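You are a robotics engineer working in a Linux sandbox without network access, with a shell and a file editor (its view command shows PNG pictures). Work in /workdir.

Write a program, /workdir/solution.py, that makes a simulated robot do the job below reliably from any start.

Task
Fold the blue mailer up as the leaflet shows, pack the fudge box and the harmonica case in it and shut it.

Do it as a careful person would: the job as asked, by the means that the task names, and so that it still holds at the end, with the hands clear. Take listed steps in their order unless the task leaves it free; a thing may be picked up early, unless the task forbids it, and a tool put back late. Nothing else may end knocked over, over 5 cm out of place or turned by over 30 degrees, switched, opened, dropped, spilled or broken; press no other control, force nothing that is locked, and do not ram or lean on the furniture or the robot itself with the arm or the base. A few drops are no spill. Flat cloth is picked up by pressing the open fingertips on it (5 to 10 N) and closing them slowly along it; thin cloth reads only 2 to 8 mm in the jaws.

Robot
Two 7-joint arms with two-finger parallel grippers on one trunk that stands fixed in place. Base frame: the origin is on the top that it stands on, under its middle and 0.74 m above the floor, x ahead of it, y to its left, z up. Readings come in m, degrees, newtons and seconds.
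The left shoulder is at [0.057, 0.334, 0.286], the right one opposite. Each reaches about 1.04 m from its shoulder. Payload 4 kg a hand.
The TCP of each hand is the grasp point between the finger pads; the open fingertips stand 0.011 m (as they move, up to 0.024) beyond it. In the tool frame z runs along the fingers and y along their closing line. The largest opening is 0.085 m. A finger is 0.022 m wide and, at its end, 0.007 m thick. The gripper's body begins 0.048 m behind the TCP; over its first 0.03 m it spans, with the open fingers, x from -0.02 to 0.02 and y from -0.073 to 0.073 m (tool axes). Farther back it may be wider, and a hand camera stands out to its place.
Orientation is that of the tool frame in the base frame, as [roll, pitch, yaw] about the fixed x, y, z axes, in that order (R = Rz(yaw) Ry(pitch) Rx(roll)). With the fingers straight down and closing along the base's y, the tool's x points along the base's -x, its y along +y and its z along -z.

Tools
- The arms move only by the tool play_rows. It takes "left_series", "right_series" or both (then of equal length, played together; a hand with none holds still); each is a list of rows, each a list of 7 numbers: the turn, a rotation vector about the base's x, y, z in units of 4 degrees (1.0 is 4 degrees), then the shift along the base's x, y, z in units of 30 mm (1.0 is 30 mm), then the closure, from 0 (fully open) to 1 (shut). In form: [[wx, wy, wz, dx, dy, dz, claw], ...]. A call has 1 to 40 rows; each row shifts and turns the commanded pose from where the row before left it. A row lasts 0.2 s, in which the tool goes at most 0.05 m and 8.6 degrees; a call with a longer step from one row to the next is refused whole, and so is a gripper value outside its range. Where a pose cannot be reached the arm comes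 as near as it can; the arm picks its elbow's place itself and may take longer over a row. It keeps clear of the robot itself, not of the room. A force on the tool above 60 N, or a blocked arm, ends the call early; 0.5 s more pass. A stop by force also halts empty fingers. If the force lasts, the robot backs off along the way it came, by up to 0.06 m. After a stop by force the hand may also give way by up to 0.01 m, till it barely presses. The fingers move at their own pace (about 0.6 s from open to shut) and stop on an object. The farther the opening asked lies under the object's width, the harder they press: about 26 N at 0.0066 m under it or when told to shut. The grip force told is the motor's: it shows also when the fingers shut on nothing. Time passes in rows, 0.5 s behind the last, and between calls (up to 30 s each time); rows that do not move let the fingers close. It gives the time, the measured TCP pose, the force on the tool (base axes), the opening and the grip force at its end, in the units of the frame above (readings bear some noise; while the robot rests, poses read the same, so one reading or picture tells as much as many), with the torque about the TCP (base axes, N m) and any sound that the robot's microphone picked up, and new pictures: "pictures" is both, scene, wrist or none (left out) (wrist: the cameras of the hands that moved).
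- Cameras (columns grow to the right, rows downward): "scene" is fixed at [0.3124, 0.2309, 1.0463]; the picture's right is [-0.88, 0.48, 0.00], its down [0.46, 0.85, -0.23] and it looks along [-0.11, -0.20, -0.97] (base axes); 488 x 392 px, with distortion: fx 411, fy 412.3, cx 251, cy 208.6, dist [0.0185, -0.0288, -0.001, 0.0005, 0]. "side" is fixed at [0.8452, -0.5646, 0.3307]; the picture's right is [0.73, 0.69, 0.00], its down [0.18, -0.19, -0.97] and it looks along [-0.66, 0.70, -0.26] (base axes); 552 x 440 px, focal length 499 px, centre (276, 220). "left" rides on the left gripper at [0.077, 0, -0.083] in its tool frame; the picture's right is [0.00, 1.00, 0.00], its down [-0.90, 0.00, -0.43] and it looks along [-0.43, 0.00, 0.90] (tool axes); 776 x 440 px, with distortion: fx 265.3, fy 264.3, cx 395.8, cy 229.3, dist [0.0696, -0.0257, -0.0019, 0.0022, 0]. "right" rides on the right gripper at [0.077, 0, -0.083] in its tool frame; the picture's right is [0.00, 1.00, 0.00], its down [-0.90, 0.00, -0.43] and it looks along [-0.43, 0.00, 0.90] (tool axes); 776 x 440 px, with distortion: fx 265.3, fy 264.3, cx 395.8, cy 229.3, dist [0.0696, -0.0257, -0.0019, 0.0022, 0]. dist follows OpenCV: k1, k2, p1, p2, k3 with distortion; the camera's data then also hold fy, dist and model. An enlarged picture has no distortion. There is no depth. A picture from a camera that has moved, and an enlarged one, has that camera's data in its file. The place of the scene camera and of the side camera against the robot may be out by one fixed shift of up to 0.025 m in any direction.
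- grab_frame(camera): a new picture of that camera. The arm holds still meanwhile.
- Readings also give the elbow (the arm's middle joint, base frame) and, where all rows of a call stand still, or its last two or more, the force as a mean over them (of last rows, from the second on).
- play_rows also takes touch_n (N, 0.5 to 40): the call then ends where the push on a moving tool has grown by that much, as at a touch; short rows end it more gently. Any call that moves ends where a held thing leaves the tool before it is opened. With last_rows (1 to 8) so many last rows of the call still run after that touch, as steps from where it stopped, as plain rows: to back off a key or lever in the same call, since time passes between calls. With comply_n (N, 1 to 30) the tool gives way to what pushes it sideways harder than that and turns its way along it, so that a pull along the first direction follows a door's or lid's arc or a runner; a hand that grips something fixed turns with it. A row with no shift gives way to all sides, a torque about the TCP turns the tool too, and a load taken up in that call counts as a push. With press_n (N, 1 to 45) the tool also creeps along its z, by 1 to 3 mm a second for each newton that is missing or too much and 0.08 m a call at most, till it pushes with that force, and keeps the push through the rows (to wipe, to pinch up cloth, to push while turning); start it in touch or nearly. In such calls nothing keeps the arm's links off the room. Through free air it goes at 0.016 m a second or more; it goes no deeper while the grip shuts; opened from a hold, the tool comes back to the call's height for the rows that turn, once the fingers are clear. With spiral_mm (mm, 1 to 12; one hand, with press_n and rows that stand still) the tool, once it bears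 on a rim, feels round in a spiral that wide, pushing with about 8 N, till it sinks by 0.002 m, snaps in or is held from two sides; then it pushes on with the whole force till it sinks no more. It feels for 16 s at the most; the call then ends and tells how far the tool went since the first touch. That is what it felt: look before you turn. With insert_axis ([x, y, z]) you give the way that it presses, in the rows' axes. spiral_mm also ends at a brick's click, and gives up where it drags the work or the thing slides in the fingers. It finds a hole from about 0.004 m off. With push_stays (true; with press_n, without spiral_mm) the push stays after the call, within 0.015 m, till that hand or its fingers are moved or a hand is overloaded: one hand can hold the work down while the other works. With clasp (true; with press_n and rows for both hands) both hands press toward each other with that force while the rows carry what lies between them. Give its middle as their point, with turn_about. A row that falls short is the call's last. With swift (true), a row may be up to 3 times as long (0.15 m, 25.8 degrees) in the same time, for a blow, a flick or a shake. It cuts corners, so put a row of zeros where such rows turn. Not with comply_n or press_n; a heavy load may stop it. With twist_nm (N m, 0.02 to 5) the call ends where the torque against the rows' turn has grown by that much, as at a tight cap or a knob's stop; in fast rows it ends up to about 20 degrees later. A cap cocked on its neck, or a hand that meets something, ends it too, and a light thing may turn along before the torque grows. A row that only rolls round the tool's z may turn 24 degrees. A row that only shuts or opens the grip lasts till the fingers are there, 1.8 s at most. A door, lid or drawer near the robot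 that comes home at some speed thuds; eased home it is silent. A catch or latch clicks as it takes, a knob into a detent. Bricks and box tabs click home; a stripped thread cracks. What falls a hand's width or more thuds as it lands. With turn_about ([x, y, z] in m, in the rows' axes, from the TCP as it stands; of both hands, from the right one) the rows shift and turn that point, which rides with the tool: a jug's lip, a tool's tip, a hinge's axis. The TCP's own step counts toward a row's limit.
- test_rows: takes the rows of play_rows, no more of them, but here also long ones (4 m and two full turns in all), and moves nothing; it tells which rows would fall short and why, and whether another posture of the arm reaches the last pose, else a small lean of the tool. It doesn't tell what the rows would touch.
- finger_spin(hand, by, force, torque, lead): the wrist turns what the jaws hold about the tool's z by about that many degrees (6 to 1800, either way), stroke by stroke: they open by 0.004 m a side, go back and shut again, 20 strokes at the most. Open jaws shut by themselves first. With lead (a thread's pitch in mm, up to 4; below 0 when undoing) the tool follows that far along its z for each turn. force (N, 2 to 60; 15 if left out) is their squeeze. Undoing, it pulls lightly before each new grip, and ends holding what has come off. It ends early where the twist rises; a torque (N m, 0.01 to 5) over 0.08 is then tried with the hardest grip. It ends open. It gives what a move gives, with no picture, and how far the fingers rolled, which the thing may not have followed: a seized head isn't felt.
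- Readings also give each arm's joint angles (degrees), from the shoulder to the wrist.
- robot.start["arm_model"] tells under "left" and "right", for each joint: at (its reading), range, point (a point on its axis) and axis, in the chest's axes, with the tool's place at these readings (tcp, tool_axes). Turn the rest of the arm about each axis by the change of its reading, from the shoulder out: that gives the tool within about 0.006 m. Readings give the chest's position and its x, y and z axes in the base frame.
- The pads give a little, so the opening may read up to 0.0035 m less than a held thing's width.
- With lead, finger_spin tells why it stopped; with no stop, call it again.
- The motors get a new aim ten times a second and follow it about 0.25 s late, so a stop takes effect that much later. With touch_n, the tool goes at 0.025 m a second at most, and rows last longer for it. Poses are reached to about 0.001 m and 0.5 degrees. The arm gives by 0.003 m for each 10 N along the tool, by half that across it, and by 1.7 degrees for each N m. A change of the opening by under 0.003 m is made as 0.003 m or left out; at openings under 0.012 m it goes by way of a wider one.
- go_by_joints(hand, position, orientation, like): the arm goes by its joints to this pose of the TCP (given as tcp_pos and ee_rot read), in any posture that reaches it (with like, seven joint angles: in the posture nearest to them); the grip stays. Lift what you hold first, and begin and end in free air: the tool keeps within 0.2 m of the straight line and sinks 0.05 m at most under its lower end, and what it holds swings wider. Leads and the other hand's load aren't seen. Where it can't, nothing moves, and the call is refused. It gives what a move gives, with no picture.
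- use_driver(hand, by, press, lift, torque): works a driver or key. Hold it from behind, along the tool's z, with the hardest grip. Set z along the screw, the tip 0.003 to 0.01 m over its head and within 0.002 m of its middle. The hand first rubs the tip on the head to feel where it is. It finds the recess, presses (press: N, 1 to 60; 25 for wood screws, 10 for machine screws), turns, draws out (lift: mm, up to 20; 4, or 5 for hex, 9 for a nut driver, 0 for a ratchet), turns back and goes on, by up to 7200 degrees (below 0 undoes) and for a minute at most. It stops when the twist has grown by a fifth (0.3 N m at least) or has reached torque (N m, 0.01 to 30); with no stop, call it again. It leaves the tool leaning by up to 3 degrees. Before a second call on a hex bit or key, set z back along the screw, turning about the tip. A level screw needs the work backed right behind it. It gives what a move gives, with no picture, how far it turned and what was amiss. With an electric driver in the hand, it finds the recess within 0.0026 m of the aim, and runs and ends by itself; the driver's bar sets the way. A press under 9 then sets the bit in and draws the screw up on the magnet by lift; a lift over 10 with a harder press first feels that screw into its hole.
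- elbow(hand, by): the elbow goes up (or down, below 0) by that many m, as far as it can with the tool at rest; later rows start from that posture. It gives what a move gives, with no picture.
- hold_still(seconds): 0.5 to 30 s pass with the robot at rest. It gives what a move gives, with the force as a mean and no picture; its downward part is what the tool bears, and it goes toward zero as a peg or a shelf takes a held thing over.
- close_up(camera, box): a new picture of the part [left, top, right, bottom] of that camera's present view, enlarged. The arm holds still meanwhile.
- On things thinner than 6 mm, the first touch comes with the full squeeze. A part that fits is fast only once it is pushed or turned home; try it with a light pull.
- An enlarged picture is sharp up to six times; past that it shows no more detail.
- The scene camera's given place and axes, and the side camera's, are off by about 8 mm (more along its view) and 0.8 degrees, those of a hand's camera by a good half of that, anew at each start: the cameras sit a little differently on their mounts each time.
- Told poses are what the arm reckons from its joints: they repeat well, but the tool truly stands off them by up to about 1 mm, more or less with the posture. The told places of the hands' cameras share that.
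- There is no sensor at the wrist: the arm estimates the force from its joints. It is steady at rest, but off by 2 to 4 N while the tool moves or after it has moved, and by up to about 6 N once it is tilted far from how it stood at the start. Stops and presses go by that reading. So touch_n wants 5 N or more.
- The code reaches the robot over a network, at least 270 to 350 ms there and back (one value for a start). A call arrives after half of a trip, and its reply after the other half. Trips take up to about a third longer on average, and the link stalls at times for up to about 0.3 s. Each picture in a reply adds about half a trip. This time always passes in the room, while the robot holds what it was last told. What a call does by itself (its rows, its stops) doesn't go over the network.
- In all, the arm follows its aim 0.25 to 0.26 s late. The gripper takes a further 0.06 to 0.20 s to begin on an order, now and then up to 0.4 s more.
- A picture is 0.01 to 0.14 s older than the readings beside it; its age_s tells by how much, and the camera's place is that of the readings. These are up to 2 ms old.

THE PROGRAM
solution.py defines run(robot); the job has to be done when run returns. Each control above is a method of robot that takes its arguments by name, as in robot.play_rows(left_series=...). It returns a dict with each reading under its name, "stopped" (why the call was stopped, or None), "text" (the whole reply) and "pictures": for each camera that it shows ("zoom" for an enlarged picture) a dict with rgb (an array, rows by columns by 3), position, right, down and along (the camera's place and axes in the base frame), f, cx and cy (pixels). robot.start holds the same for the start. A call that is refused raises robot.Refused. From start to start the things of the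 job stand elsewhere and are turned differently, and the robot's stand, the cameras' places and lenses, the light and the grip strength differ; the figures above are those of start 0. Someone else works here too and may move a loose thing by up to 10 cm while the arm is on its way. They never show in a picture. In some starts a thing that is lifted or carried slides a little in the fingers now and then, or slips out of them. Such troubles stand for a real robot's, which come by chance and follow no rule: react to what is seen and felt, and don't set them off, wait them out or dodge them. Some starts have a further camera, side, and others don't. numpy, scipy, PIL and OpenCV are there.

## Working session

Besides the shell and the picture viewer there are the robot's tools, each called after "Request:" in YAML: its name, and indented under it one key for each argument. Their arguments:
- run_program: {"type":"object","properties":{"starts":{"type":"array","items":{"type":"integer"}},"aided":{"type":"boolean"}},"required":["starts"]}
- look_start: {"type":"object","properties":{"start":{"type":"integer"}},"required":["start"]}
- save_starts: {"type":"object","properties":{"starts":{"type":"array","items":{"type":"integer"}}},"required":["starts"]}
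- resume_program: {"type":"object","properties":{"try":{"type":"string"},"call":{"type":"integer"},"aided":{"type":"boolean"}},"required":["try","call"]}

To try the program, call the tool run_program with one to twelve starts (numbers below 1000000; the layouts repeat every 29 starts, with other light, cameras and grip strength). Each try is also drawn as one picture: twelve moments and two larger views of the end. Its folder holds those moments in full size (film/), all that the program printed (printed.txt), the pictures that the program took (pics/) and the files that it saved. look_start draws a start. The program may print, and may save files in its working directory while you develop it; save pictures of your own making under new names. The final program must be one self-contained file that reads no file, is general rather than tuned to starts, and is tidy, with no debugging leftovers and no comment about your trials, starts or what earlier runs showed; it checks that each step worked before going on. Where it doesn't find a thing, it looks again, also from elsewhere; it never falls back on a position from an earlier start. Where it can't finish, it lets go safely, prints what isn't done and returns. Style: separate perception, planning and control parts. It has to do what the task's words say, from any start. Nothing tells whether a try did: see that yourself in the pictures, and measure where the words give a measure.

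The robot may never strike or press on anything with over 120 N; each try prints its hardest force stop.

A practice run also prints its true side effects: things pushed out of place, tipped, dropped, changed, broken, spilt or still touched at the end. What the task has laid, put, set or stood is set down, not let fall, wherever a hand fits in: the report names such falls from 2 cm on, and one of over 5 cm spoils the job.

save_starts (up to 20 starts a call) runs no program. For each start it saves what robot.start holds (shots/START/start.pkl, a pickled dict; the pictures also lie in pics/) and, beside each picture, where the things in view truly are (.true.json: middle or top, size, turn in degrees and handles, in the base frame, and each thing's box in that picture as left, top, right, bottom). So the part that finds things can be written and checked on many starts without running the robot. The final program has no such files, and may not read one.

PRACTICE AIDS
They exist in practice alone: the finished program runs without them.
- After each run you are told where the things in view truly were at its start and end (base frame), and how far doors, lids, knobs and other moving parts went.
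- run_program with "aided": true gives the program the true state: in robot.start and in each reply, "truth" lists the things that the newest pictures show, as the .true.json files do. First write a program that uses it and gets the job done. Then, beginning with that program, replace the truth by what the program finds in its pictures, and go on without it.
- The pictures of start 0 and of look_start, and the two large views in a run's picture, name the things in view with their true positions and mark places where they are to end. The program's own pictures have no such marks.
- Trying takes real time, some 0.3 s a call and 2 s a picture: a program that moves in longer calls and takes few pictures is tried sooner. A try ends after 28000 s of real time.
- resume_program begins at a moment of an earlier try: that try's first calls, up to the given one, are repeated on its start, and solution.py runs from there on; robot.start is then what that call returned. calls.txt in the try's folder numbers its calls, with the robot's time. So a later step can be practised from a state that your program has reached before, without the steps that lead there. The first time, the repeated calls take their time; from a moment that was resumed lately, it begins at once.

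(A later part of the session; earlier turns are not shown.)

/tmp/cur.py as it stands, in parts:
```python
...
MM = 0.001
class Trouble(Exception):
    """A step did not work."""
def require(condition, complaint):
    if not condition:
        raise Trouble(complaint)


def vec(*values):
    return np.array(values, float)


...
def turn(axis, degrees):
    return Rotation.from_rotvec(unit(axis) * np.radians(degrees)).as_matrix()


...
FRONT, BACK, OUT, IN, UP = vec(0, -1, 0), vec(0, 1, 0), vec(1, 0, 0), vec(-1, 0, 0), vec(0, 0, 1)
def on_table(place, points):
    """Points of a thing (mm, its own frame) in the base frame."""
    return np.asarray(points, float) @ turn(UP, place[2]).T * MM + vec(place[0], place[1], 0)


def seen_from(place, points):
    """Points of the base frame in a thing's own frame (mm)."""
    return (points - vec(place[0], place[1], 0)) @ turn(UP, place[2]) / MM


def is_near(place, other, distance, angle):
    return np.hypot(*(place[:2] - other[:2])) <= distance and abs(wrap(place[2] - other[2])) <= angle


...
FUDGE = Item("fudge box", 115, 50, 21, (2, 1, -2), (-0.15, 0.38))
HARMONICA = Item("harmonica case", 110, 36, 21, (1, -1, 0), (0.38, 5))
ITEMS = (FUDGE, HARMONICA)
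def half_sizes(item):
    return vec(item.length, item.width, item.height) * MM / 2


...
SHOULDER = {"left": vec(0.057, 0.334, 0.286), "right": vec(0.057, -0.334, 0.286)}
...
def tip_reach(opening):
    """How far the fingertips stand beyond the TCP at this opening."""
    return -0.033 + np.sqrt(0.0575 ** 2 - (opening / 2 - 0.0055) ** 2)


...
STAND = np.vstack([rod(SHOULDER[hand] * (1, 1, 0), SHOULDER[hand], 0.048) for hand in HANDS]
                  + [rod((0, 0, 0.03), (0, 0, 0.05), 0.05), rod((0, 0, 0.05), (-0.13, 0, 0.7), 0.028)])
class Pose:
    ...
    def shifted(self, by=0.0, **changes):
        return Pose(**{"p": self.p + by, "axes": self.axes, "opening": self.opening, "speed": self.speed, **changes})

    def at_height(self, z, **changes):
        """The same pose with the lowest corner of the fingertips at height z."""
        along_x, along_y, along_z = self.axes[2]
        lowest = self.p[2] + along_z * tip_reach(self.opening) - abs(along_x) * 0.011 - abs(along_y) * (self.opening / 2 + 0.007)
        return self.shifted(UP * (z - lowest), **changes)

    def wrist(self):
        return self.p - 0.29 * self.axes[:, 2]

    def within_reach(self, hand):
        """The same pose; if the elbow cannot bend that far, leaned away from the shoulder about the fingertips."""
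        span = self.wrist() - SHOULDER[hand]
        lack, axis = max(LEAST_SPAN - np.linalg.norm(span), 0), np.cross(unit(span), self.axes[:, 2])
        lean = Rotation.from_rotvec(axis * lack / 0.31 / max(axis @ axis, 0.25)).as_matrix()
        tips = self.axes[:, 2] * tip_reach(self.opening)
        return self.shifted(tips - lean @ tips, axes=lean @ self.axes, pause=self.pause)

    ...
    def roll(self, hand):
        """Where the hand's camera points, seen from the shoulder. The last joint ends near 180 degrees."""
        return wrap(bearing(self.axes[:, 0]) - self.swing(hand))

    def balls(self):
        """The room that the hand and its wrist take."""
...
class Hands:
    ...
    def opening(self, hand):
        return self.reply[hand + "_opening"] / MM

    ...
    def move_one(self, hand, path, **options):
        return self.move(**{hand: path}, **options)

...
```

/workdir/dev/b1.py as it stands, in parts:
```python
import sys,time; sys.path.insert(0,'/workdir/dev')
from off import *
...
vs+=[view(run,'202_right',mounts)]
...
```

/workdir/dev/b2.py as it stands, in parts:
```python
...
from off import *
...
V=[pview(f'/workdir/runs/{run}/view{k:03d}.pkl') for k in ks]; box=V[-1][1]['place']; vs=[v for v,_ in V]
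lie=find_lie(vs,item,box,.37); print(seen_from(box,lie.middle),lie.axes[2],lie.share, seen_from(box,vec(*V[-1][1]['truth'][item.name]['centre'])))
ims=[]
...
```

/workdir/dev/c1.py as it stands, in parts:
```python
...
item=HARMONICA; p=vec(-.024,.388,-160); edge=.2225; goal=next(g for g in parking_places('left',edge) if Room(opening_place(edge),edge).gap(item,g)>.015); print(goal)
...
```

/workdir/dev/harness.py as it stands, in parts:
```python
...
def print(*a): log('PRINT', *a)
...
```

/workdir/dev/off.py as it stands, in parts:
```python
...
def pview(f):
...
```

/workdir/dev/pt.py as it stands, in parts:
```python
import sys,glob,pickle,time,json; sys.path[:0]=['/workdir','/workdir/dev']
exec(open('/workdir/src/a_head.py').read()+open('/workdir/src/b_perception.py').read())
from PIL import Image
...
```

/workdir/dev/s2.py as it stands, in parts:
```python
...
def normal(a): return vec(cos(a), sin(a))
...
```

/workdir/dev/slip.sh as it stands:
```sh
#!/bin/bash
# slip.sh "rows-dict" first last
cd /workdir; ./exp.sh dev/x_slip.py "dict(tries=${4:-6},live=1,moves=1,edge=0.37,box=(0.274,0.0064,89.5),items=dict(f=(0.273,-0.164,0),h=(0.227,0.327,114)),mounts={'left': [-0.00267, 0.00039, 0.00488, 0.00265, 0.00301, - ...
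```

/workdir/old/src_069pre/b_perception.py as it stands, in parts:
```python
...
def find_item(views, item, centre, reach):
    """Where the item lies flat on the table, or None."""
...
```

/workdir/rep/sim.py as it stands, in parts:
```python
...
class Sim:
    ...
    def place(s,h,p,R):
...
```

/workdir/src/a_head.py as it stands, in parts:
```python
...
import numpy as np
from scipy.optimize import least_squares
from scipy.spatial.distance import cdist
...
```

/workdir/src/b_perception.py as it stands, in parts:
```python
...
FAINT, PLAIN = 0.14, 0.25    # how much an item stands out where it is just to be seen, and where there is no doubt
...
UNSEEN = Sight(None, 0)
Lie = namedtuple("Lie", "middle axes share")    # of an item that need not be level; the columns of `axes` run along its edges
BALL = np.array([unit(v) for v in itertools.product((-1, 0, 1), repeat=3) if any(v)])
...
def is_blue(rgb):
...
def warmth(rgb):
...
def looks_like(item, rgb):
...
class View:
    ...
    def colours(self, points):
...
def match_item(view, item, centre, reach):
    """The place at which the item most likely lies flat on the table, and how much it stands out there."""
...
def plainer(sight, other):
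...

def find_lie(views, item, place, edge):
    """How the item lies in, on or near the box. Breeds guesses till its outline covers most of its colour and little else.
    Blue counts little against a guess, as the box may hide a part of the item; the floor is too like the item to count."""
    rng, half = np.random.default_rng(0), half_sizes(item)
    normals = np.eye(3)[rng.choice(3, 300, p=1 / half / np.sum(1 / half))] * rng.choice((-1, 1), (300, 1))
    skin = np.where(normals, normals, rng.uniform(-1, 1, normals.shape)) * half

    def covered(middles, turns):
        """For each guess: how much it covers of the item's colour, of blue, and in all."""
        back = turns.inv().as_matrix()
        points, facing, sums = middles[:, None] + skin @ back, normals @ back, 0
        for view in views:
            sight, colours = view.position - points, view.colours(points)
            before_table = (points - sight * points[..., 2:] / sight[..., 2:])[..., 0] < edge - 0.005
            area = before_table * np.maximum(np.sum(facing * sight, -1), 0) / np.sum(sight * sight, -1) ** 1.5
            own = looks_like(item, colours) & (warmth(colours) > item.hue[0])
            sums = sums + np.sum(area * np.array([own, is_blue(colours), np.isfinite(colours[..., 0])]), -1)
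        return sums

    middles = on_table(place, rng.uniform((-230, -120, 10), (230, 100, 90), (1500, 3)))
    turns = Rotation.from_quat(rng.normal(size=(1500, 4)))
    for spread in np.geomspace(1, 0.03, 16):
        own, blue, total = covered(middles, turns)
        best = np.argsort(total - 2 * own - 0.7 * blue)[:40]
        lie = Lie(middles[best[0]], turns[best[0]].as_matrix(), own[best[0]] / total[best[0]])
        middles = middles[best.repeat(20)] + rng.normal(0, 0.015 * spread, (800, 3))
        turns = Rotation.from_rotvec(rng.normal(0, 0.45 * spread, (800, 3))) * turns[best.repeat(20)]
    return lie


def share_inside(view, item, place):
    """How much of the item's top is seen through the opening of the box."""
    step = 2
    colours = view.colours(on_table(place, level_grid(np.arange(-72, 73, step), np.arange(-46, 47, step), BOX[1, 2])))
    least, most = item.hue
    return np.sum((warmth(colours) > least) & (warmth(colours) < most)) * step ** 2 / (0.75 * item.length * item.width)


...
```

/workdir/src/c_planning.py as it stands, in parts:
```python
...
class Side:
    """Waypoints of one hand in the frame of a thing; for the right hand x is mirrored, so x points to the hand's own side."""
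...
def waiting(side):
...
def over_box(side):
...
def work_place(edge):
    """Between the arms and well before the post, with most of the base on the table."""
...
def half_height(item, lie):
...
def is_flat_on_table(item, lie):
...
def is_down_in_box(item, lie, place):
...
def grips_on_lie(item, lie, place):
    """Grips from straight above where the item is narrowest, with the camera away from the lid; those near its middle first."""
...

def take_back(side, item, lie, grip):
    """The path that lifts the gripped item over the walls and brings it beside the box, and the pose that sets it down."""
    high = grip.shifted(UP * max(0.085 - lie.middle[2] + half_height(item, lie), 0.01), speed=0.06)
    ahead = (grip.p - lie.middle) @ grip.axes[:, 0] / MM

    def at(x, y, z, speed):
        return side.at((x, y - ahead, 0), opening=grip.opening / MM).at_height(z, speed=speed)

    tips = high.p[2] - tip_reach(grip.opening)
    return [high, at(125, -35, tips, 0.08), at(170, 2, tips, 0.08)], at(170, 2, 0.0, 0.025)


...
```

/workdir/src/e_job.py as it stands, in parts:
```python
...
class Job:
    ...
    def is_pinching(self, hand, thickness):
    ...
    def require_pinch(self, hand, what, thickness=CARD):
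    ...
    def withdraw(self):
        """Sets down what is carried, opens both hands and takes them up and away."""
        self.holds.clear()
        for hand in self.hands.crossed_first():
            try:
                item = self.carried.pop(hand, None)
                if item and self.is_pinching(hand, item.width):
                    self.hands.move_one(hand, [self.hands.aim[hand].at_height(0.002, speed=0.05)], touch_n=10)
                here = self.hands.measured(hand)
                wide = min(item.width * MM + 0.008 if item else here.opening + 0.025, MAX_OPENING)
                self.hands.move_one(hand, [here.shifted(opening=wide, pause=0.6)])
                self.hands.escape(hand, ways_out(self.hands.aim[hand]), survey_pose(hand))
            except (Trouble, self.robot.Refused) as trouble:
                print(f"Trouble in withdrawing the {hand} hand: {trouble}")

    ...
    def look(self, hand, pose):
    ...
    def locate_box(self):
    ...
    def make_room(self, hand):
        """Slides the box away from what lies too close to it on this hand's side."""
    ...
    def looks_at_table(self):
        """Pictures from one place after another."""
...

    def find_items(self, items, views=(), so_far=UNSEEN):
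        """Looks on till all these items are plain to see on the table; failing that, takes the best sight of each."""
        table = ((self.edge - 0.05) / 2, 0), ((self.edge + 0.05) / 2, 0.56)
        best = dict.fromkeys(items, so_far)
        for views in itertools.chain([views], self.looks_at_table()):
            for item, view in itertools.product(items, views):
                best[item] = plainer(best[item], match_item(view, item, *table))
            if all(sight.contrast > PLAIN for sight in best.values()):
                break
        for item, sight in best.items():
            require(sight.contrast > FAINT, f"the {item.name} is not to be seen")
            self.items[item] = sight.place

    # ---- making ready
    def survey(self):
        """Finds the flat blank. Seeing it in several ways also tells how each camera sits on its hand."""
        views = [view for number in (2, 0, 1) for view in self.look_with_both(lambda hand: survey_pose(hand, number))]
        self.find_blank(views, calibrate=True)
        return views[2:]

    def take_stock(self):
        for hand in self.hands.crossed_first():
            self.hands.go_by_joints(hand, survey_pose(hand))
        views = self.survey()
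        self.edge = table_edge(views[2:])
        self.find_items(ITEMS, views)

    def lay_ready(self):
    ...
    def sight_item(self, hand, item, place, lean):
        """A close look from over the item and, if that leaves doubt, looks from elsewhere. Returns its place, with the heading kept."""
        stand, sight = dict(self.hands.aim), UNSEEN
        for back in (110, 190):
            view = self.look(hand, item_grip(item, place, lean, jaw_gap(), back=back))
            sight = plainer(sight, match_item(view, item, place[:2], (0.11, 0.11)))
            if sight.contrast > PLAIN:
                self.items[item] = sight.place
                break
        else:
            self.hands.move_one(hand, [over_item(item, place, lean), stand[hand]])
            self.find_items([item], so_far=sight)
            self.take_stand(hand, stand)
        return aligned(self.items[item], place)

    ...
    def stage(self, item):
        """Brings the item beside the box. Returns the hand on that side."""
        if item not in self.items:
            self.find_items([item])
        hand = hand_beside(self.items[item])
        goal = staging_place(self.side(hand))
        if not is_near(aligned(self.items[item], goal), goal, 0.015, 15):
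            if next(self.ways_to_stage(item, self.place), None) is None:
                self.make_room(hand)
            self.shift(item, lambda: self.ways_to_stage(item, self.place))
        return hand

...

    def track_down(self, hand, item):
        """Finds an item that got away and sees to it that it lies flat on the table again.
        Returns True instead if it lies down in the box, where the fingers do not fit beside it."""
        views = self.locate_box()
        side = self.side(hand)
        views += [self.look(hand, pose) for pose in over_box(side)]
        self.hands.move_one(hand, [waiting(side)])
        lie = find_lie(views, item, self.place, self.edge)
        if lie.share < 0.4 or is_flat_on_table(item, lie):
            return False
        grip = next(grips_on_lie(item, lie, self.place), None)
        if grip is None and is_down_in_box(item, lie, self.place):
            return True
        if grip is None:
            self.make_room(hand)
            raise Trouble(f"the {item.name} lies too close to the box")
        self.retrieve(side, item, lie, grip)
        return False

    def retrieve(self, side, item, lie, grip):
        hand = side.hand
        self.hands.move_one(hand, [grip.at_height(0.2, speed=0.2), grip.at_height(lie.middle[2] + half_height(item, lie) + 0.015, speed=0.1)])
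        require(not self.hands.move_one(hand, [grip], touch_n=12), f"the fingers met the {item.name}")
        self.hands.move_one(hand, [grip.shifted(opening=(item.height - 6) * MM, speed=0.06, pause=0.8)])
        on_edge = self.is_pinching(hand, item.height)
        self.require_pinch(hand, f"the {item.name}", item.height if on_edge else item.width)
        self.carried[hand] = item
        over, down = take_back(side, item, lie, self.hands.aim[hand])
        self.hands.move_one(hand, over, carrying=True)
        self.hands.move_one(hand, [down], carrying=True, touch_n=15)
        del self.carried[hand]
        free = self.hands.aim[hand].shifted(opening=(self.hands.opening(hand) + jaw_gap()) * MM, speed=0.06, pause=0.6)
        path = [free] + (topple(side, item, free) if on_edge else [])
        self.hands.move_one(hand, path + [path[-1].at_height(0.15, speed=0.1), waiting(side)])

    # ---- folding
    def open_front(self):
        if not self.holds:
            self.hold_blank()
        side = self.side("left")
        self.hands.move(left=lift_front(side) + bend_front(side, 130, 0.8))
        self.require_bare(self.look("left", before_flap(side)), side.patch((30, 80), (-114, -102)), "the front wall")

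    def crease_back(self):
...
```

View /workdir/v/a.png

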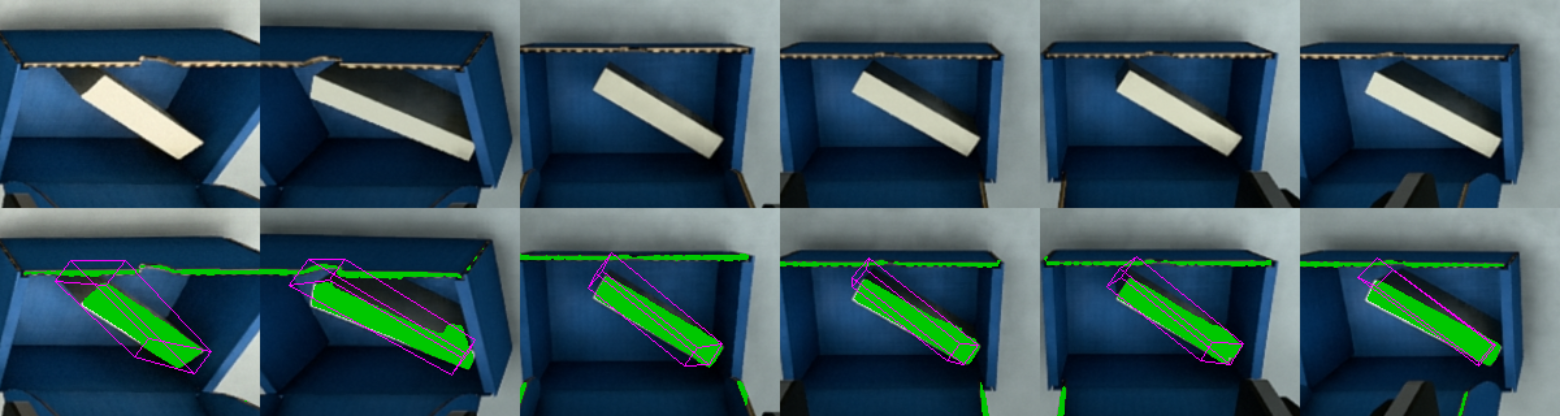

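```bash
cd /workdir; python3 - <<'E'
p='src/b_perception.py'; s=open(p).read()
old=s[s.index("def find_lie"):s.index("def share_inside")]
s=s.replace(old,'''def item_votes(rgb, item):
    """How much each colour speaks for the item. Its shaded faces are dark; blue may only be the box hiding it."""
    own = looks_like(item, rgb) & (warmth(rgb) > item.hue[0])
    return np.select([np.isnan(rgb[..., 0]), is_blue(rgb), own, rgb.mean(-1) < 70], [0, -0.3, 1, 0.5], -1)


def find_lie(views, item, place, edge):
    """How the item lies in, on or near the box: breeds guesses till its outline covers the most votes in all views.
    The floor beyond the table's edge is too like the items to count."""
    rng, half = np.random.default_rng(0), half_sizes(item)
    normals = np.eye(3)[rng.choice(3, 300, p=1 / half / np.sum(1 / half))] * rng.choice((-1, 1), (300, 1))
    skin = np.where(normals, normals, rng.uniform(-1, 1, normals.shape)) * half
    middles = on_table(place, rng.uniform((-230, -120, 10), (230, 100, 90), (1500, 3)))
    turns = Rotation.from_quat(rng.normal(size=(1500, 4)))
    for spread in np.geomspace(1, 0.03, 16):
        points, facing = middles[:, None] + skin @ turns.inv().as_matrix(), normals @ turns.inv().as_matrix()
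        score = total = 0
        for view in views:
            sight = view.position - points
            area = np.maximum(np.sum(facing * sight, -1), 0) / np.sum(sight * sight, -1) ** 1.5
            area *= (points - sight * points[..., 2:] / sight[..., 2:])[..., 0] < edge - 0.005
            score, total = score + np.sum(area * item_votes(view.colours(points), item), 1), total + np.sum(area, 1)
        best = np.argsort(-score)[:40]
        lie = Lie(middles[best[0]], turns[best[0]].as_matrix(), score[best[0]] / total[best[0]])
        middles = middles[best.repeat(20)] + rng.normal(0, 0.015 * spread, (800, 3))
        turns = Rotation.from_rotvec(rng.normal(0, 0.45 * spread, (800, 3))) * turns[best.repeat(20)]
    return lie


''')
s=s.replace('"middle axes share"','"middle axes vote"')
open(p,'w').write(s)
E
sed -i 's/lie.share/lie.vote/' dev/b2.py dev/x_slip.py dev/b1.py src/e_job.py
grep -n "LIE" -B8 runs/089_start420/log.txt | grep -o "view[0-9]* " | tr -d '\n'; echo
python3 dev/b2.py 089_start420 6,7,8,9,10,11 f;python3 dev/b2.py 089_start420 35,36,37,38,39,40 f; python3 dev/b2.py 089_start420 41,42 f;  python3 dev/b2.py 089_start420 12,13,16 f; python3 dev/b2.py 089_start420 6,7,8,9,10,11 h; python3 dev/b2.py 089_start420 19,20,21,22,23,24 f
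```

```text
view6 view7 view8 view9 view10 view11 view19 view20 view21 view22 view23 view24 view35 view36 view37 view38 view39 view40 
[-56.113 -22.596  75.788] [ 0.085 -0.193  0.978] 0.9587158600217608 [-56.279 -23.417  78.   ]
[-125.882  -57.594   24.476] [-0.007  1.     0.021] 0.9454052199482957 [-126.605  -57.002   25.   ]
[-180.413   -0.11    29.898] [0.146 0.989 0.014] 0.9191444836234108 [-179.381    4.191   25.   ]
[-169.553    2.631   11.329] [ 0.016 -0.033  0.999] 0.9519309248054111 [-169.315    2.611   11.   ]
[ -59.614 -144.98    19.71 ] [0.81  0.423 0.405] nan [318.163  47.587  11.   ]
[-22.466   5.583  29.778] [ 0.138 -0.921  0.365] 0.5253869348238351 [-22.947  -0.916  28.   ]/tmp/cur.py:488: RuntimeWarning: invalid value encountered in scalar divide
  lie = Lie(middles[best[0]], turns[best[0]].as_matrix(), score[best[0]] / total[best[0]])
```

```bash
cd /workdir; python3 - <<'E'
p='src/b_perception.py'; s=open(p).read()
s=s.replace("np.geomspace(1, 0.03, 16)","np.geomspace(1, 0.04, 24)").replace("        score = total = 0\n","        score, total = 0, 1e-9\n")
open(p,'w').write(s)
p='src/c_planning.py'; s=open(p).read()
s=s[:s.index("def take_back(")]+'''def take_back(side, item, lie, grip, on_edge):
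    """The path that lifts the gripped item over the walls and brings it beside the box, and the pose that sets it down.
    One that stands on its long edge is leaned so far outward that it comes to lie flat."""
    high = grip.shifted(UP * max(0.095 - lie.middle[2] + half_height(item, lie), 0.01), speed=0.06)
    ahead, tips = (grip.p - lie.middle) @ grip.axes[:, 0] / MM, high.p[2] - tip_reach(grip.opening)

    def at(x, y, z, outward=0, speed=0.08):
        return side.at((x, y - ahead, 0), outward=outward, opening=grip.opening / MM).at_height(z, speed=speed)

    x, lean = (155, 46) if on_edge else (170, 0)
    return [high, at(125, -35, tips), at(x, 2, tips), at(x, 2, tips - 0.06, lean)], at(x, 2, 0, lean, 0.025)
'''
open(p,'w').write(s)
p='src/e_job.py'; s=open(p).read()
old=s[s.index("    def track_down("):s.index("    # ---- folding")]
s=s.replace(old,'''    def track_down(self, hand, item):
        """Finds an item that got away and sees to it that it lies flat on the table again.
        Returns True instead if it lies down in the box, where the fingers do not fit beside it."""
        for _ in range(3):
            views = self.locate_box() + [self.look(hand, pose) for pose in over_box(self.side(hand))]
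            self.hands.move_one(hand, [waiting(self.side(hand))])
            lie = find_lie(views, item, self.place, self.edge)
            if lie.vote < 0.25 or is_flat_on_table(item, lie):
                return False
            grip = next(grips_on_lie(item, lie, self.place), None)
            if grip:
                self.retrieve(self.side(hand), item, lie, grip)
            elif is_down_in_box(item, lie, self.place):
                return True
            else:
                self.make_room(hand)
        raise Trouble(f"the {item.name} does not come to lie flat")

    def retrieve(self, side, item, lie, grip):
        hand, top = side.hand, lie.middle[2] + half_height(item, lie)
        self.hands.move_one(hand, [grip.at_height(0.2, speed=0.2), grip.at_height(top + 0.015, speed=0.1)])
        require(not self.hands.move_one(hand, [grip], touch_n=12), f"the fingers met the {item.name}")
        self.hands.move_one(hand, [grip.shifted(opening=(item.height - 6) * MM, speed=0.06, pause=0.8)])
        on_edge = self.is_pinching(hand, item.height)
        self.require_pinch(hand, f"the {item.name}", item.height if on_edge else item.width)
        self.carried[hand] = item
        over, down = take_back(side, item, lie, self.hands.aim[hand], on_edge)
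        self.hands.move_one(hand, over, carrying=True)
        self.hands.move_one(hand, [down], carrying=True, touch_n=15)
        del self.carried[hand]
        free = self.hands.aim[hand].shifted(opening=(self.hands.opening(hand) + 12) * MM, speed=0.06, pause=0.6)
        self.hands.move_one(hand, [free, free.shifted(-0.11 * free.axes[:, 2]), waiting(side)])

''')
old=s[s.index("    def find_items("):s.index("    # ---- making ready")]
s=s.replace(old,'''    def find_item(self, item, views=(), best=UNSEEN):
        """Looks on till the item is plain to see on the table; failing that, takes the best sight of it."""
        table = ((self.edge - 0.05) / 2, 0), ((self.edge + 0.05) / 2, 0.56)
        taken = [place for other, place in self.items.items() if other != item]
        for views in itertools.chain([views], self.looks_at_table()):
            for sight in (match_item(view, item, *table) for view in views):
                if not any(is_near(sight.place, place, 0.03, 180) for place in taken):
                    best = plainer(best, sight)
            if best.contrast > PLAIN:
                break
        require(best.contrast > FAINT, f"the {item.name} is not to be seen")
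        self.items[item] = best.place

''')
s=s.replace("        self.find_items(ITEMS, views)\n","        self.items.clear()\n        for item in (HARMONICA, FUDGE):\n            self.find_item(item, views)\n")
s=s.replace("self.find_items([item], so_far=sight)","self.find_item(item, best=sight)").replace("self.find_items([item])","self.find_item(item)")
s=s.replace("if item and self.is_pinching(hand, item.width):","if item and (self.is_pinching(hand, item.width) or self.is_pinching(hand, item.height)):")
open(p,'w').write(s)
E
grep -n "find_items\|topple" src/*; python3 dev/b2.py 089_start420 6,7,8,9,10,11 f;python3 dev/b2.py 089_start420 35,36,37,38,39,40 f;python3 dev/b2.py 089_start420 19,20,21,22,23,24 f
cat > dev/b3.py <<'E'
import sys,time; sys.path.insert(0,'/workdir/dev')
from off import *
for edge in (.37,.2225):
    side=Side(work_place(edge),'left'); lie=Lie(side.points((30,-10,28)),turn(OUT,90),1); grip=side.at((30,-10,25),IN,opening=15)
    over,down=take_back(side,FUDGE,lie,grip,True)
    for p in over+[down]:
        q=p.within_reach('left'); print(seen_from(side.place,q.p).round(0),'span %.0f'%(1000*np.linalg.norm(q.wrist()-SHOULDER['left'])),'roll %.0f'%q.roll('left'),'long tilt %.0f'%np.degrees(np.arcsin(q.axes[2,0])),'closing tilt %.0f'%np.degrees(np.arcsin(q.axes[2,1])), 'gap %.0f'%(1000*np.min(cdist(q.balls()[:,:3],STAND[:,:3])-q.balls()[:,3:]-STAND[:,3])))
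E
python3 dev/b3.py
```

```text
[-55.824 -23.165  75.39 ] [ 0.086 -0.24   0.967] 0.9562173306930819 [-56.279 -23.417  78.   ]
[-126.118  -58.373   25.856] [0.021 1.    0.005] 0.9420847575078927 [-126.605  -57.002   25.   ]
[-27.389  -0.327  40.485] [0.13  0.375 0.918] 0.4480637285045418 [-22.947  -0.916  28.   ]
[ 30. -10. 141.] span 397 roll -37 long tilt 0 closing tilt 0 gap 211
[125. -35. 141.] span 350 roll 39 long tilt 0 closing tilt 0 gap 221
[155.   2. 141.] span 307 roll 39 long tilt 0 closing tilt 0 gap 174
[173.  -1.  84.] span 252 roll -18 long tilt -4 closing tilt 47 gap 138
[173.   0.  27.] span 252 roll -18 long tilt -3 closing tilt 48 gap 132
[ 30. -10. 141.] span 363 roll -28 long tilt 0 closing tilt 0 gap 146
[125. -35. 141.] span 306 roll 48 long tilt 0 closing tilt 0 gap 165
[155.   2. 141.] span 265 roll 50 long tilt 0 closing tilt 0 gap 117
[173.  -6.  82.] span 251 roll -29 long tilt -12 closing tilt 51 gap 102
[174.  -4.  24.] span 252 roll -30 long tilt -9 closing tilt 54 gap 91
```

```bash
cd /workdir; python3 - <<'E'
p='src/b_perception.py'; s=open(p).read()
old=s[s.index("def find_lie"):s.index("def share_inside")]
s=s.replace(old,'''def find_lie(views, item, place, edge, seed=0):
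    """How the item lies in, on or near the box: the guess whose outline covers the most votes in all views.
    The floor beyond the table's edge is too like the items to count."""
    rng, half = np.random.default_rng(seed), half_sizes(item)
    normals = np.eye(3)[rng.choice(3, 240, p=1 / half / np.sum(1 / half))] * rng.choice((-1, 1), (240, 1))
    skin = np.where(normals, normals, rng.uniform(-1, 1, normals.shape)) * half

    def rate(middles, turns):
        points, facing = middles[:, None] + skin @ turns.inv().as_matrix(), normals @ turns.inv().as_matrix()
        score, total = 0, 1e-9
        for view in views:
            sight = view.position - points
            area = np.maximum(np.sum(facing * sight, -1), 0) / np.sum(sight * sight, -1) ** 1.5
            area *= (points - sight * points[..., 2:] / sight[..., 2:])[..., 0] < edge - 0.005
            score, total = score + np.sum(area * item_votes(view.colours(points), item), 1), total + np.sum(area, 1)
        return score, score / total

    middles = on_table(place, rng.uniform((-230, -120, 10), (230, 100, 90), (3000, 3)))
    turns = Rotation.from_quat(rng.normal(size=(3000, 4)))
    best = np.argsort(-rate(middles, turns)[0])[:40]
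    for spread in np.geomspace(1, 0.04, 30):    # each of the best guesses climbs on by its own trials
        spread = spread * np.tile(np.linspace(0, 1, 16), len(best))[:, None]
        middles = middles[best.repeat(16)] + rng.normal(size=(len(spread), 3)) * 0.015 * spread
        turns = Rotation.from_rotvec(rng.normal(size=(len(spread), 3)) * 0.45 * spread) * turns[best.repeat(16)]
        scores, votes = rate(middles, turns)
        best = scores.reshape(-1, 16).argmax(1) + 16 * np.arange(len(best))
    return Lie(middles[scores.argmax()], turns[scores.argmax()].as_matrix(), votes[scores.argmax()])


''')
open(p,'w').write(s)
E
cat > dev/b4.py <<'E'
import sys,time; sys.path.insert(0,'/workdir/dev')
from off import *
for run,ks,item in eval(sys.argv[1]):
    item=FUDGE if item=='f' else HARMONICA
    V=[pview(f'/workdir/runs/{run}/view{k:03d}.pkl') for k in range(ks,ks+6)]; box=V[-1][1]['place']; vs=[v for v,_ in V]; T=V[-1][1]['truth'][item.name]
    print(run,ks,seen_from(box,vec(*T['centre'])).round(0),T['tilt'],T['foot_top_z'])
    for seed in range(int(sys.argv[2])):
        t=time.time(); lie=find_lie(vs,item,box,.37,seed); print('   ',(seen_from(box,lie.middle)-seen_from(box,vec(*T['centre']))).round(0),lie.axes[2].round(2),'%.2f %.1fs'%(lie.vote,time.time()-t))
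E
python3 dev/b4.py "[('089_start420',19,'f'),('089_start420',6,'f'),('089_start420',35,'f')]" 4
```

```text
089_start420 19 [-23.  -1.  28.] 90 [0.003, 0.053]
    [-1. -3.  8.] [-0.1   0.4   0.91] 0.55 4.6s
    [-3. -7.  7.] [ 0.17  0.75 -0.64] 0.45 4.4s
    [ 6. -1.  3.] [-0.4  -0.88  0.25] 0.77 4.4s
    [-11.   4.  14.] [ 0.12  0.53 -0.84] 0.51 4.3s
089_start420 6 [-56. -23.  78.] 1 [0.066, 0.09]
    [ 4. -4.  6.] [-0.24  0.22  0.94] 0.94 4.3s
    [-0.  1.  1.] [-0.04  0.06 -1.  ] 0.97 4.3s
    [-2. -0.  2.] [-0.06 -0.06  1.  ] 0.98 4.3s
    [ 1.  0. -2.] [ 0.12  0.07 -0.99] 0.98 4.2s
089_start420 35 [-127.  -57.   25.] 90 [0.0, 0.05]
    [-4.  3. -7.] [0.32 0.27 0.91] 0.58 4.0s
    [ 1. -1.  4.] [-0.04 -1.    0.02] 0.93 4.1s
    [ 0. -2.  1.] [-0.02 -1.    0.  ] 0.97 4.2s
    [-0.  1. -1.] [-0.03  1.   -0.02] 0.94 4.5s
```

```bash
cd /workdir; python3 - <<'E'
p='src/b_perception.py'; s=open(p).read()
old=s[s.index("def find_lie"):s.index("def share_inside")]
s=s.replace(old,'''def find_lie(views, item, place, edge, seed=0, **kw):
    """How the item lies in, on or near the box: so that its outline covers the most votes in all views.
    The floor beyond the table's edge is too like the items to count."""
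    half = half_sizes(item)
    ticks = [np.linspace(-1, 1, 2 + int(size / 0.004)) for size in half]
    grid = np.array([point for point in itertools.product(*ticks) if np.abs(point).max() == 1])
    skin, normals = grid * (half - MM), np.trunc(grid) / np.abs(np.trunc(grid)).sum(1, keepdims=True)

    def placed(guesses):
        return on_table(place, guesses[:3].T), Rotation.from_euler("xyz", guesses[3:].T + (0, 0, place[2]), degrees=True)

    def rate(guesses):
        middles, turns = placed(guesses)
        points, facing = middles[..., None, :] + skin @ turns.inv().as_matrix(), normals @ turns.inv().as_matrix()
        score, total = 0, 1e-9
        for view in views:
            sight = view.position - points
            area = np.maximum(np.sum(facing * sight, -1), 0) / np.sum(sight * sight, -1) ** 1.5
            area *= (points - sight * points[..., 2:] / sight[..., 2:])[..., 0] < edge - 0.005
            score, total = score + np.sum(area * item_votes(view.colours(points), item), 1), total + np.sum(area, 1)
        return score, total

    bounds = [(-250, 250), (-130, 110), (8, 95), (-45, 135), (-90, 90), (-135, 135)]
    best = differential_evolution(lambda guesses: -rate(guesses)[0], bounds, vectorized=True, updating="deferred", polish=False, seed=seed,
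                                  **{**dict(strategy="currenttobest1bin", popsize=40, maxiter=80, tol=0, recombination=0.9, mutation=(0.4, 0.9)), **kw}).x
    middle, turned = placed(best)
    return Lie(middle, turned.as_matrix(), np.divide(*rate(best[:, None]))[0])


''')
open(p,'w').write(s)
p='src/a_head.py'; s=open(p).read()
s=s.replace("import least_squares","import differential_evolution, least_squares")
open(p,'w').write(s)
E
sed -i 's/find_lie(vs,item,box,.37,seed)/find_lie(vs,item,box,.37,seed,**eval(sys.argv[3]))/' dev/b4.py
python3 dev/b4.py "[('089_start420',19,'f'),('089_start420',6,'f'),('089_start420',35,'f')]" 4 "{}"
```

```text
089_start420 19 [-23.  -1.  28.] 90 [0.003, 0.053]
    [-1.  2.  2.] [-0.04  0.97  0.23] 0.65 5.4s
    [-2.  4.  1.] [-0.03  0.99  0.17] 0.67 5.5s
    [-1.  1.  3.] [-0.03  0.97  0.24] 0.64 5.4s
    [-1.  1.  3.] [-0.03  0.97  0.23] 0.65 5.5s
089_start420 6 [-56. -23.  78.] 1 [0.066, 0.09]
    [ 0. -4.  8.] [-0.02  0.41  0.91] 0.93 5.6s
    [ 0. -4.  8.] [-0.02  0.41  0.91] 0.93 6.0s
    [ 0. -3.  7.] [-0.06  0.41  0.91] 0.93 6.0s
    [-1. -2.  6.] [0.01 0.44 0.9 ] 0.94 5.8s
089_start420 35 [-127.  -57.   25.] 90 [0.0, 0.05]
    [-1.  7.  1.] [-0.01  1.   -0.05] 0.93 6.1s
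    [0. 3. 6.] [ 0.    0.99 -0.15] 0.90 6.1s
    [-1.  7.  1.] [0.   1.   0.04] 0.94 6.3s
    [-1.  7.  1.] [0.01 1.   0.04] 0.94 6.1s
```

```bash
cd /workdir; python3 - <<'E'
p='src/b_perception.py'; s=open(p).read()
old=s[s.index("    half = half_sizes(item)\n    ticks"):s.index("    def placed(guesses)")]
s=s.replace(old,'''    skin, normals = item_skin(item)

''')
s=s.replace('''def find_lie(''','''def item_skin(item):
    """Points all over the item's faces, and for each the outward normal of its face, as long as its share of the area."""
    half, skin, normals = half_sizes(item), [], []
    for axis, sign in itertools.product(range(3), (1, -1)):
        face = list(itertools.product(*([sign] if k == axis else np.linspace(-0.96, 0.96, n) for k, n in enumerate((10, 6, 4)))))
        skin += face
        normals += [sign * np.eye(3)[axis] / half[axis] / len(face)] * len(face)
    return skin * half, np.array(normals)


def find_lie(''')
open(p,'w').write(s)
E
python3 dev/b4.py "[('089_start420',19,'f'),('089_start420',6,'f'),('089_start420',35,'f')]" 4 "{}"
```

```text
089_start420 19 [-23.  -1.  28.] 90 [0.003, 0.053]
    [ 0.  5. -0.] [-0.03  0.99  0.1 ] 0.58 4.4s
    [ 0.  5. -1.] [-0.03  1.    0.09] 0.59 4.3s
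    [-1. -0.  1.] [-0.01  0.97  0.26] 0.51 4.4s
    [-1.  0.  2.] [-0.02  0.96  0.28] 0.52 4.4s
089_start420 6 [-56. -23.  78.] 1 [0.066, 0.09]
    [ 1.  0. -2.] [-0.04  0.08  1.  ] 0.97 4.3s
    [ 1.  0. -2.] [-0.04  0.08  1.  ] 0.97 4.5s
    [ 1.  0. -2.] [-0.03  0.09  1.  ] 0.97 4.4s
    [-0.  0. -1.] [-0.05  0.01  1.  ] 0.96 4.4s
089_start420 35 [-127.  -57.   25.] 90 [0.0, 0.05]
    [ 1. -5.  0.] [0.   1.   0.02] 0.96 4.5s
    [ 1. -5.  0.] [0.   1.   0.03] 0.96 4.7s
    [ 1. -5.  0.] [0.   1.   0.03] 0.96 4.5s
    [ 1. -5.  0.] [-0.    1.   -0.02] 0.96 4.4s
```

```bash
cd /workdir; python3 - <<'E'
p='src/b_perception.py'; s=open(p).read()
s=s.replace("def find_lie(views, item, place, edge, seed=0, **kw):","def find_lie(views, item, place, edge):")
old=s[s.index("    best = differential_evolution("):s.index("    middle, turned = placed(best)")]
s=s.replace(old,'''    best = differential_evolution(lambda guesses: -rate(guesses)[0], bounds, "currenttobest1bin" and (), strategy="currenttobest1bin", popsize=40, maxiter=80, tol=0,
                                  mutation=(0.4, 0.9), recombination=0.9, vectorized=True, updating="deferred", polish=False, seed=0).x
'''.replace('"currenttobest1bin" and (), ',''))
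open(p,'w').write(s)
E
sed -i 's/find_lie(vs,item,box,.37,seed,\*\*eval(sys.argv\[3\]))/find_lie(vs,item,box,.37)/' dev/b4.py
python3 dev/b4.py "[('089_start420',19,'f')]" 1; dev/slip.sh "dict(f=[11],h=[12,15])" 12 13 3
```

```text
089_start420 19 [-23.  -1.  28.] 90 [0.003, 0.053]
    [ 0.  5. -0.] [-0.03  0.99  0.1 ] 0.58 4.5s
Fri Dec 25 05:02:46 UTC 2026
```

Request:
resume_program:
  try: "081_start420"
  call: 146
  aided: true

```text
start 420: the program ran to its end; ended at 884 s after 170 calls; force stops 0; side effects: none; picture: runs/090_start420/film.png
truly, at the start (base frame, m): blue mailer middle [0.26, -0.041, 0.002], turned 75.0 degrees; fudge box middle [0.268, -0.342, 0.011], turned -63.0 degrees; blue mailer inside top [0.256, -0.04, 0.003], turned 75.0 degrees; harmonica case middle [0.229, 0.325, 0.011], turned 113.0 degrees; blue mailer right inner wall middle [0.31, 0.145, 0.002], turned to 0.0 degrees (shut 90.0, open 0.0); blue mailer left front ear middle [0.314, -0.168, 0.002], turned to -0.0 degrees (shut 90.0, open 0.0); blue mailer right front ear middle [0.371, 0.042, 0.002], turned to -0.0 degrees (shut 90.0, open 0.0); blue mailer right wall top middle [0.301, 0.111, 0.002], turned to 0.0 degrees (shut 90.0, open 0.0); blue mailer front wall middle [0.343, -0.063, 0.002], turned to 0.0 degrees (shut 90.0, open 0.0); blue mailer right outer wall middle [0.292, 0.076, 0.002], turned to -0.0 degrees (shut 90.0, open 0.0); blue mailer left outer wall middle [0.229, -0.158, 0.002], turned to -0.0 degrees (shut 90.0, open 0.0); blue mailer right back ear middle [0.206, 0.086, 0.002], turned to 0.0 degrees (shut 90.0, open 0.0); blue mailer left wall top middle [0.22, -0.192, 0.002], turned to 0.0 degrees (shut 90.0,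 open 0.0); blue mailer left inner wall middle [0.211, -0.226, 0.002], turned to 0.0 degrees (shut 90.0, open 0.0); blue mailer back wall middle [0.176, -0.018, 0.002], turned to -0.0 degrees (shut 90.0, open 0.0); blue mailer right lid wing middle [0.121, 0.101, 0.002], turned to 0.0 degrees (shut 90.0, open 0.0)
truly, at the end (base frame, m): blue mailer middle [0.217, 0.009, 0.056], turned 90.0 degrees; fudge box middle [0.205, 0.011, 0.028], turned 90.0 degrees; blue mailer inside top [0.215, 0.009, 0.052], turned 90.0 degrees; harmonica case middle [0.169, 0.023, 0.014], turned 90.0 degrees; blue mailer front wall middle [0.185, 0.009, 0.11], turned to 89.1 degrees (shut 90.0, open 0.0); blue mailer right outer wall middle [0.184, 0.097, 0.056], turned to 89.6 degrees (shut 90.0, open 0.0); blue mailer right inner wall middle [0.184, 0.09, 0.056], turned to 88.2 degrees (shut 90.0, open 0.0); blue mailer left outer wall middle [0.185, -0.08, 0.056], turned to 89.6 degrees (shut 90.0, open 0.0); blue mailer left inner wall middle [0.184, -0.073, 0.056], turned to 90.0 degrees (shut 90.0, open 0.0); blue mailer right wall top middle [0.152, 0.094, 0.056], turned to 91.1 degrees (shut 90.0, open 0.0); blue mailer left wall top middle [0.152, -0.077, 0.056], turned to 89.4 degrees (shut 90.0, open 0.0); blue mailer right lid wing middle [0.109, 0.081, 0.041], turned to 99.9 degrees (shut 90.0, open 0.0); blue mailer left lid wing middle [0.11, -0.065, 0.041], turned to 100.1 degrees (shut 90.0, open 0.0); blue mailer back wall middle [0.184, 0.009, 0.002], turned to 89.5 degrees (shut 90.0, open 0.0); blue mailer tuck flap middle [0.05, 0.008, 0.065], turned to 65.5 degrees (shut 90.0, open 0.0); blue mailer lid middle [0.102, 0.008, 0.019], turned to 19.3 degrees (shut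 90.0, open 0.0)
truly, parts that move: blue mailer right inner wall turns from 90 (shut) to 0 (open) degrees: 0 at the start, 0 to 88.2 on the way, 88.2 at the end; blue mailer left front ear turns from 90 (shut) to 0 (open) degrees: -0 at the start, -0 to 89.5 on the way, 89.5 at the end; blue mailer right front ear turns from 90 (shut) to 0 (open) degrees: -0 at the start, -0 to 89.5 on the way, 89.5 at the end; blue mailer right wall top turns from 90 (shut) to 0 (open) degrees: 0 at the start, 0 to 92 on the way, 91.1 at the end; blue mailer front wall turns from 90 (shut) to 0 (open) degrees: 0 at the start, 0 to 89.7 on the way, 89.1 at the end; blue mailer right outer wall turns from 90 (shut) to 0 (open) degrees: -0 at the start, -0 to 89.6 on the way, 89.6 at the end; blue mailer left outer wall turns from 90 (shut) to 0 (open) degrees: -0 at the start, -0 to 89.6 on the way, 89.6 at the end; blue mailer right back ear turns from 90 (shut) to 0 (open) degrees: 0 at the start, 0 to 89.5 on the way, 89.5 at the end
```

```bash
cd /workdir; grep -v "view[0-9]\|  fit \|test_rows" runs/090_start420/log.txt | cut -c1-200 | sed -n '7,100p'
```

```text
   RELEASE at row 11 [-96. -24. 137.]
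  #9 t=575 R l[-2,-1,1]w85.1 r[1,0,0]w58.5 M=274,6,2/89/0 
PRINT Trouble in packing the fudge box: let go for the test
  #11 t=578 R l[-2,-1,0]w85.1 r[1,0,0]w58.5 M=274,6,2/89/0 
   LIE [-86. -23.  78.] share 0.97 z of axes [-0.02 -0.03  1.  ] bearing -46 | true [-86. -22.  79.] -46.0 1 [0.067, 0.09]
  #32 t=615 R l[-2,0,-1]w85.1 r[0,0,1]w69.9 M=274,6,2/89/0 
  #33 t=617 R l[-2,0,-1]w85.1 r[0,1,1]w69.9 M=274,6,2/89/0 
  #34 t=620 R l[-2,0,-1]w85.1 r[1,1,2]w50.2 M=274,6,2/89/0 
  #35 t=624 R l[-2,0,-1]w85.1 r[0,0,0]w50.2 M=274,6,2/89/0 
  #36 t=627 R l[-2,0,-1]w85.1 r[0,1,4]w50.2 M=274,6,2/89/0 
  #37 t=632 R l[-2,0,-1]w85.1 r[0,0,1]w85.1 M=274,6,2/89/0 
   LIE [-170.    3.   10.] share 0.94 z of axes [-0.    0.04  1.  ] bearing -90 | true [-170.    3.   11.] -90.0 0 [0.0, 0.021]
     fudge v20:0.27 (271.0,-162.0,1.0) err(1.0,1.0,1.0)
     fudge v21:0.39 (270.0,-162.0,0.0) err(0.0,1.0,0.0)
  #57 t=664 R l[-2,1,-2]w85.1 r[0,2,1]w72.6 M=274,6,2/89/0 
     fudge v22:0.45 (270.7,-162.7,1.0) err(0.7,0.3,1.0)
  #59 t=666 R l[-2,1,-2]w85.1 r[1,0,1]w72.6 M=274,6,2/89/0 
  #60 t=668 R l[-2,1,-2]w85.1 r[0,1,0]w72.6 M=274,6,2/89/0 
  #61 t=670 R l[-2,1,-2]w85.1 r[0,0,-1]w50.5 M=274,6,2/89/0 
  #62 t=677 R l[-2,1,-2]w85.1 r[1,0,0]w50.5 M=274,6,2/89/1 
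  #63 t=682 R l[-2,1,-2]w85.1 r[0,2,0]w85.1 M=268,7,2/90/0 
     inside fudge 1.10
== 13 packing the harmonica case #66 t=688
  #73 t=699 L l[0,-1,-1]w58.1 r[0,1,0]w85.1 M=268,7,2/90/0 
     harmo v26:0.49 (228.7,325.6,114.0) err(-0.3,0.6,1.0)
  #75 t=701 L l[-1,-1,-2]w58.1 r[0,1,0]w85.1 M=268,7,2/90/0 
  #76 t=703 L l[-1,0,0]w58.1 r[0,1,0]w85.1 M=268,7,2/90/0 
  #77 t=705 L l[-2,-1,-2]w36.1 r[0,1,0]w85.1 M=268,7,2/90/0 
  #78 t=709 L l[-1,-1,-2]w36.1 r[0,1,0]w85.1 M=268,7,2/90/0 
  #79 t=711 L l[0,-1,-2]w36.1 r[0,1,0]w85.1 M=268,7,2/90/0 
  #80 t=714 L l[-2,0,-1]w58.5 r[0,0,0]w85.1 M=268,7,2/90/0 
  #82 t=716 L l[-2,-1,-1]w58.1 r[0,1,0]w85.1 M=268,7,2/90/0 
     harmo v27:0.55 (266.6,178.0,0.0) err(-0.4,2.0,0.0)
  #84 t=719 L l[-2,1,-1]w58.1 r[0,1,0]w85.1 M=268,7,2/90/0 
  #85 t=721 L l[0,0,-1]w58.1 r[0,1,0]w85.1 M=268,7,2/90/0 LFE=90
  #86 t=723 L l[0,0,-3]w36.1 r[0,1,0]w85.1 M=268,7,2/90/0 
   RELEASE at row 12 [ 82. -24. 139.]
  #87 t=726 L l[-2,2,0]w44.5 r[0,1,0]w85.1 M=268,7,2/90/0 
PRINT Trouble in packing the harmonica case: let go for the test
  #89 t=730 L l[-2,1,-1]w44.5 r[0,0,0]w85.1 M=268,7,2/90/0 
   LIE [ 79. -23.  76.] share 0.63 z of axes [0.03 0.09 1.  ] bearing 44 | true [ 79. -24.  78.] 44.0 2 [0.066, 0.09]
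  #110 t=769 L l[-1,1,0]w58.5 r[0,1,0]w85.1 M=268,7,2/90/0 
  #111 t=771 L l[-2,0,0]w58.5 r[0,1,0]w85.1 M=268,7,2/90/0 
  #112 t=774 L l[-2,0,0]w36.1 r[0,0,0]w85.1 M=268,7,2/90/0 
  #113 t=778 L l[-1,1,-1]w36.1 r[0,0,0]w85.1 M=268,7,2/90/0 
  #114 t=781 L l[-3,1,6]w36.1 r[0,1,0]w85.1 M=268,7,2/90/0 
  #115 t=787 L l[0,-1,-2]w85.1 r[0,1,0]w85.1 M=268,7,2/90/0 
   LIE [169.   5.   9.] share 0.77 z of axes [-0.01  0.06  1.  ] bearing -90 | true [168.   3.  11.] 90.0 0 [0.0, 0.021]
     harmo v44:0.31 (265.0,176.0,0.0) err(-1.0,1.0,0.0)
     harmo v45:0.48 (265.0,175.0,0.0) err(-1.0,0.0,0.0)
  #135 t=819 L l[-2,0,0]w58.5 r[0,0,1]w85.1 M=268,7,2/90/0 
     harmo v46:0.51 (265.8,176.0,0.0) err(-0.2,1.0,0.0)
  #137 t=821 L l[-1,-1,0]w58.5 r[0,0,0]w85.1 M=268,7,2/90/0 
  #138 t=823 L l[-2,1,0]w58.9 r[0,0,0]w85.1 M=268,7,2/90/0 
  #139 t=825 L l[-2,1,-1]w36.1 r[0,0,0]w85.1 M=268,7,2/90/0 
   RELEASE at row 15 [ 41. -22. 139.]
  #140 t=830 L l[-2,-1,-3]w44.5 r[0,0,0]w85.1 M=268,7,2/90/0 
PRINT Trouble in packing the harmonica case: let go for the test
  #142 t=833 L l[-2,0,-3]w44.5 r[0,0,0]w85.1 M=268,7,2/90/0 
   LIE [21. -0. 40.] share 0.85 z of axes [ 0.01  0.99 -0.15] bearing 23 | true [20. -4. 42.] 23.0 90 [0.024, 0.06]
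   #163 MOVED blue mailer [0.268, 0.007, 0.002]/90 -> [0.251, 0.007, 0.039]/90/45
   #163 MOVED fudge box [0.271, 0.009, 0.014]/91 -> [0.223, 0.01, 0.028]/90/45
   #163 MOVED harmonica case [0.272, 0.027, 0.042]/113 -> [0.191, 0.022, 0.037]/90/138
  #163 t=870 L l[-3,0,8]w48.6 r[1,1,0]w85.1 M=251,7,39/90/45 BW=87 lid=47 TF=115
   #164 play_rows: stopped in row 4 (left hand): the force on the tool changed by as much as was asked; the commanded pose now lies on the row's line, as far along as the tool got
  #164 t=872 L l[-3,1,4]w48.6 r[1,1,0]w85.1 M=251,7,38/90/44 
PRINT Trouble in packing the harmonica case: the fingers met the harmonica case
  #165 t=875 L l[-3,0,-2]w73.7 r[1,1,0]w85.1 M=247,7,42/90/49 lid=21 TF=66
   #167 MOVED blue mailer [0.247, 0.007, 0.042]/90 -> [0.217, 0.009, 0.056]/90/89
   #167 MOVED fudge box [0.22, 0.01, 0.029]/90 -> [0.205, 0.011, 0.028]/90/90
   #167 MOVED harmonica case [0.188, 0.022, 0.036]/90 -> [0.169, 0.023, 0.014]/90/180
== end M=217,9,56/90/89 BW=90 FW=89 LIW=90 LLW=100 LOW=90 LWT=89 lid=19 RIW=88 RLW=100 ROW=90 RWT=91 TF=66 {'fudge box': [0.205, 0.011, 0.028], 'harmonica case': [0.169, 0.023, 0.014]}
```

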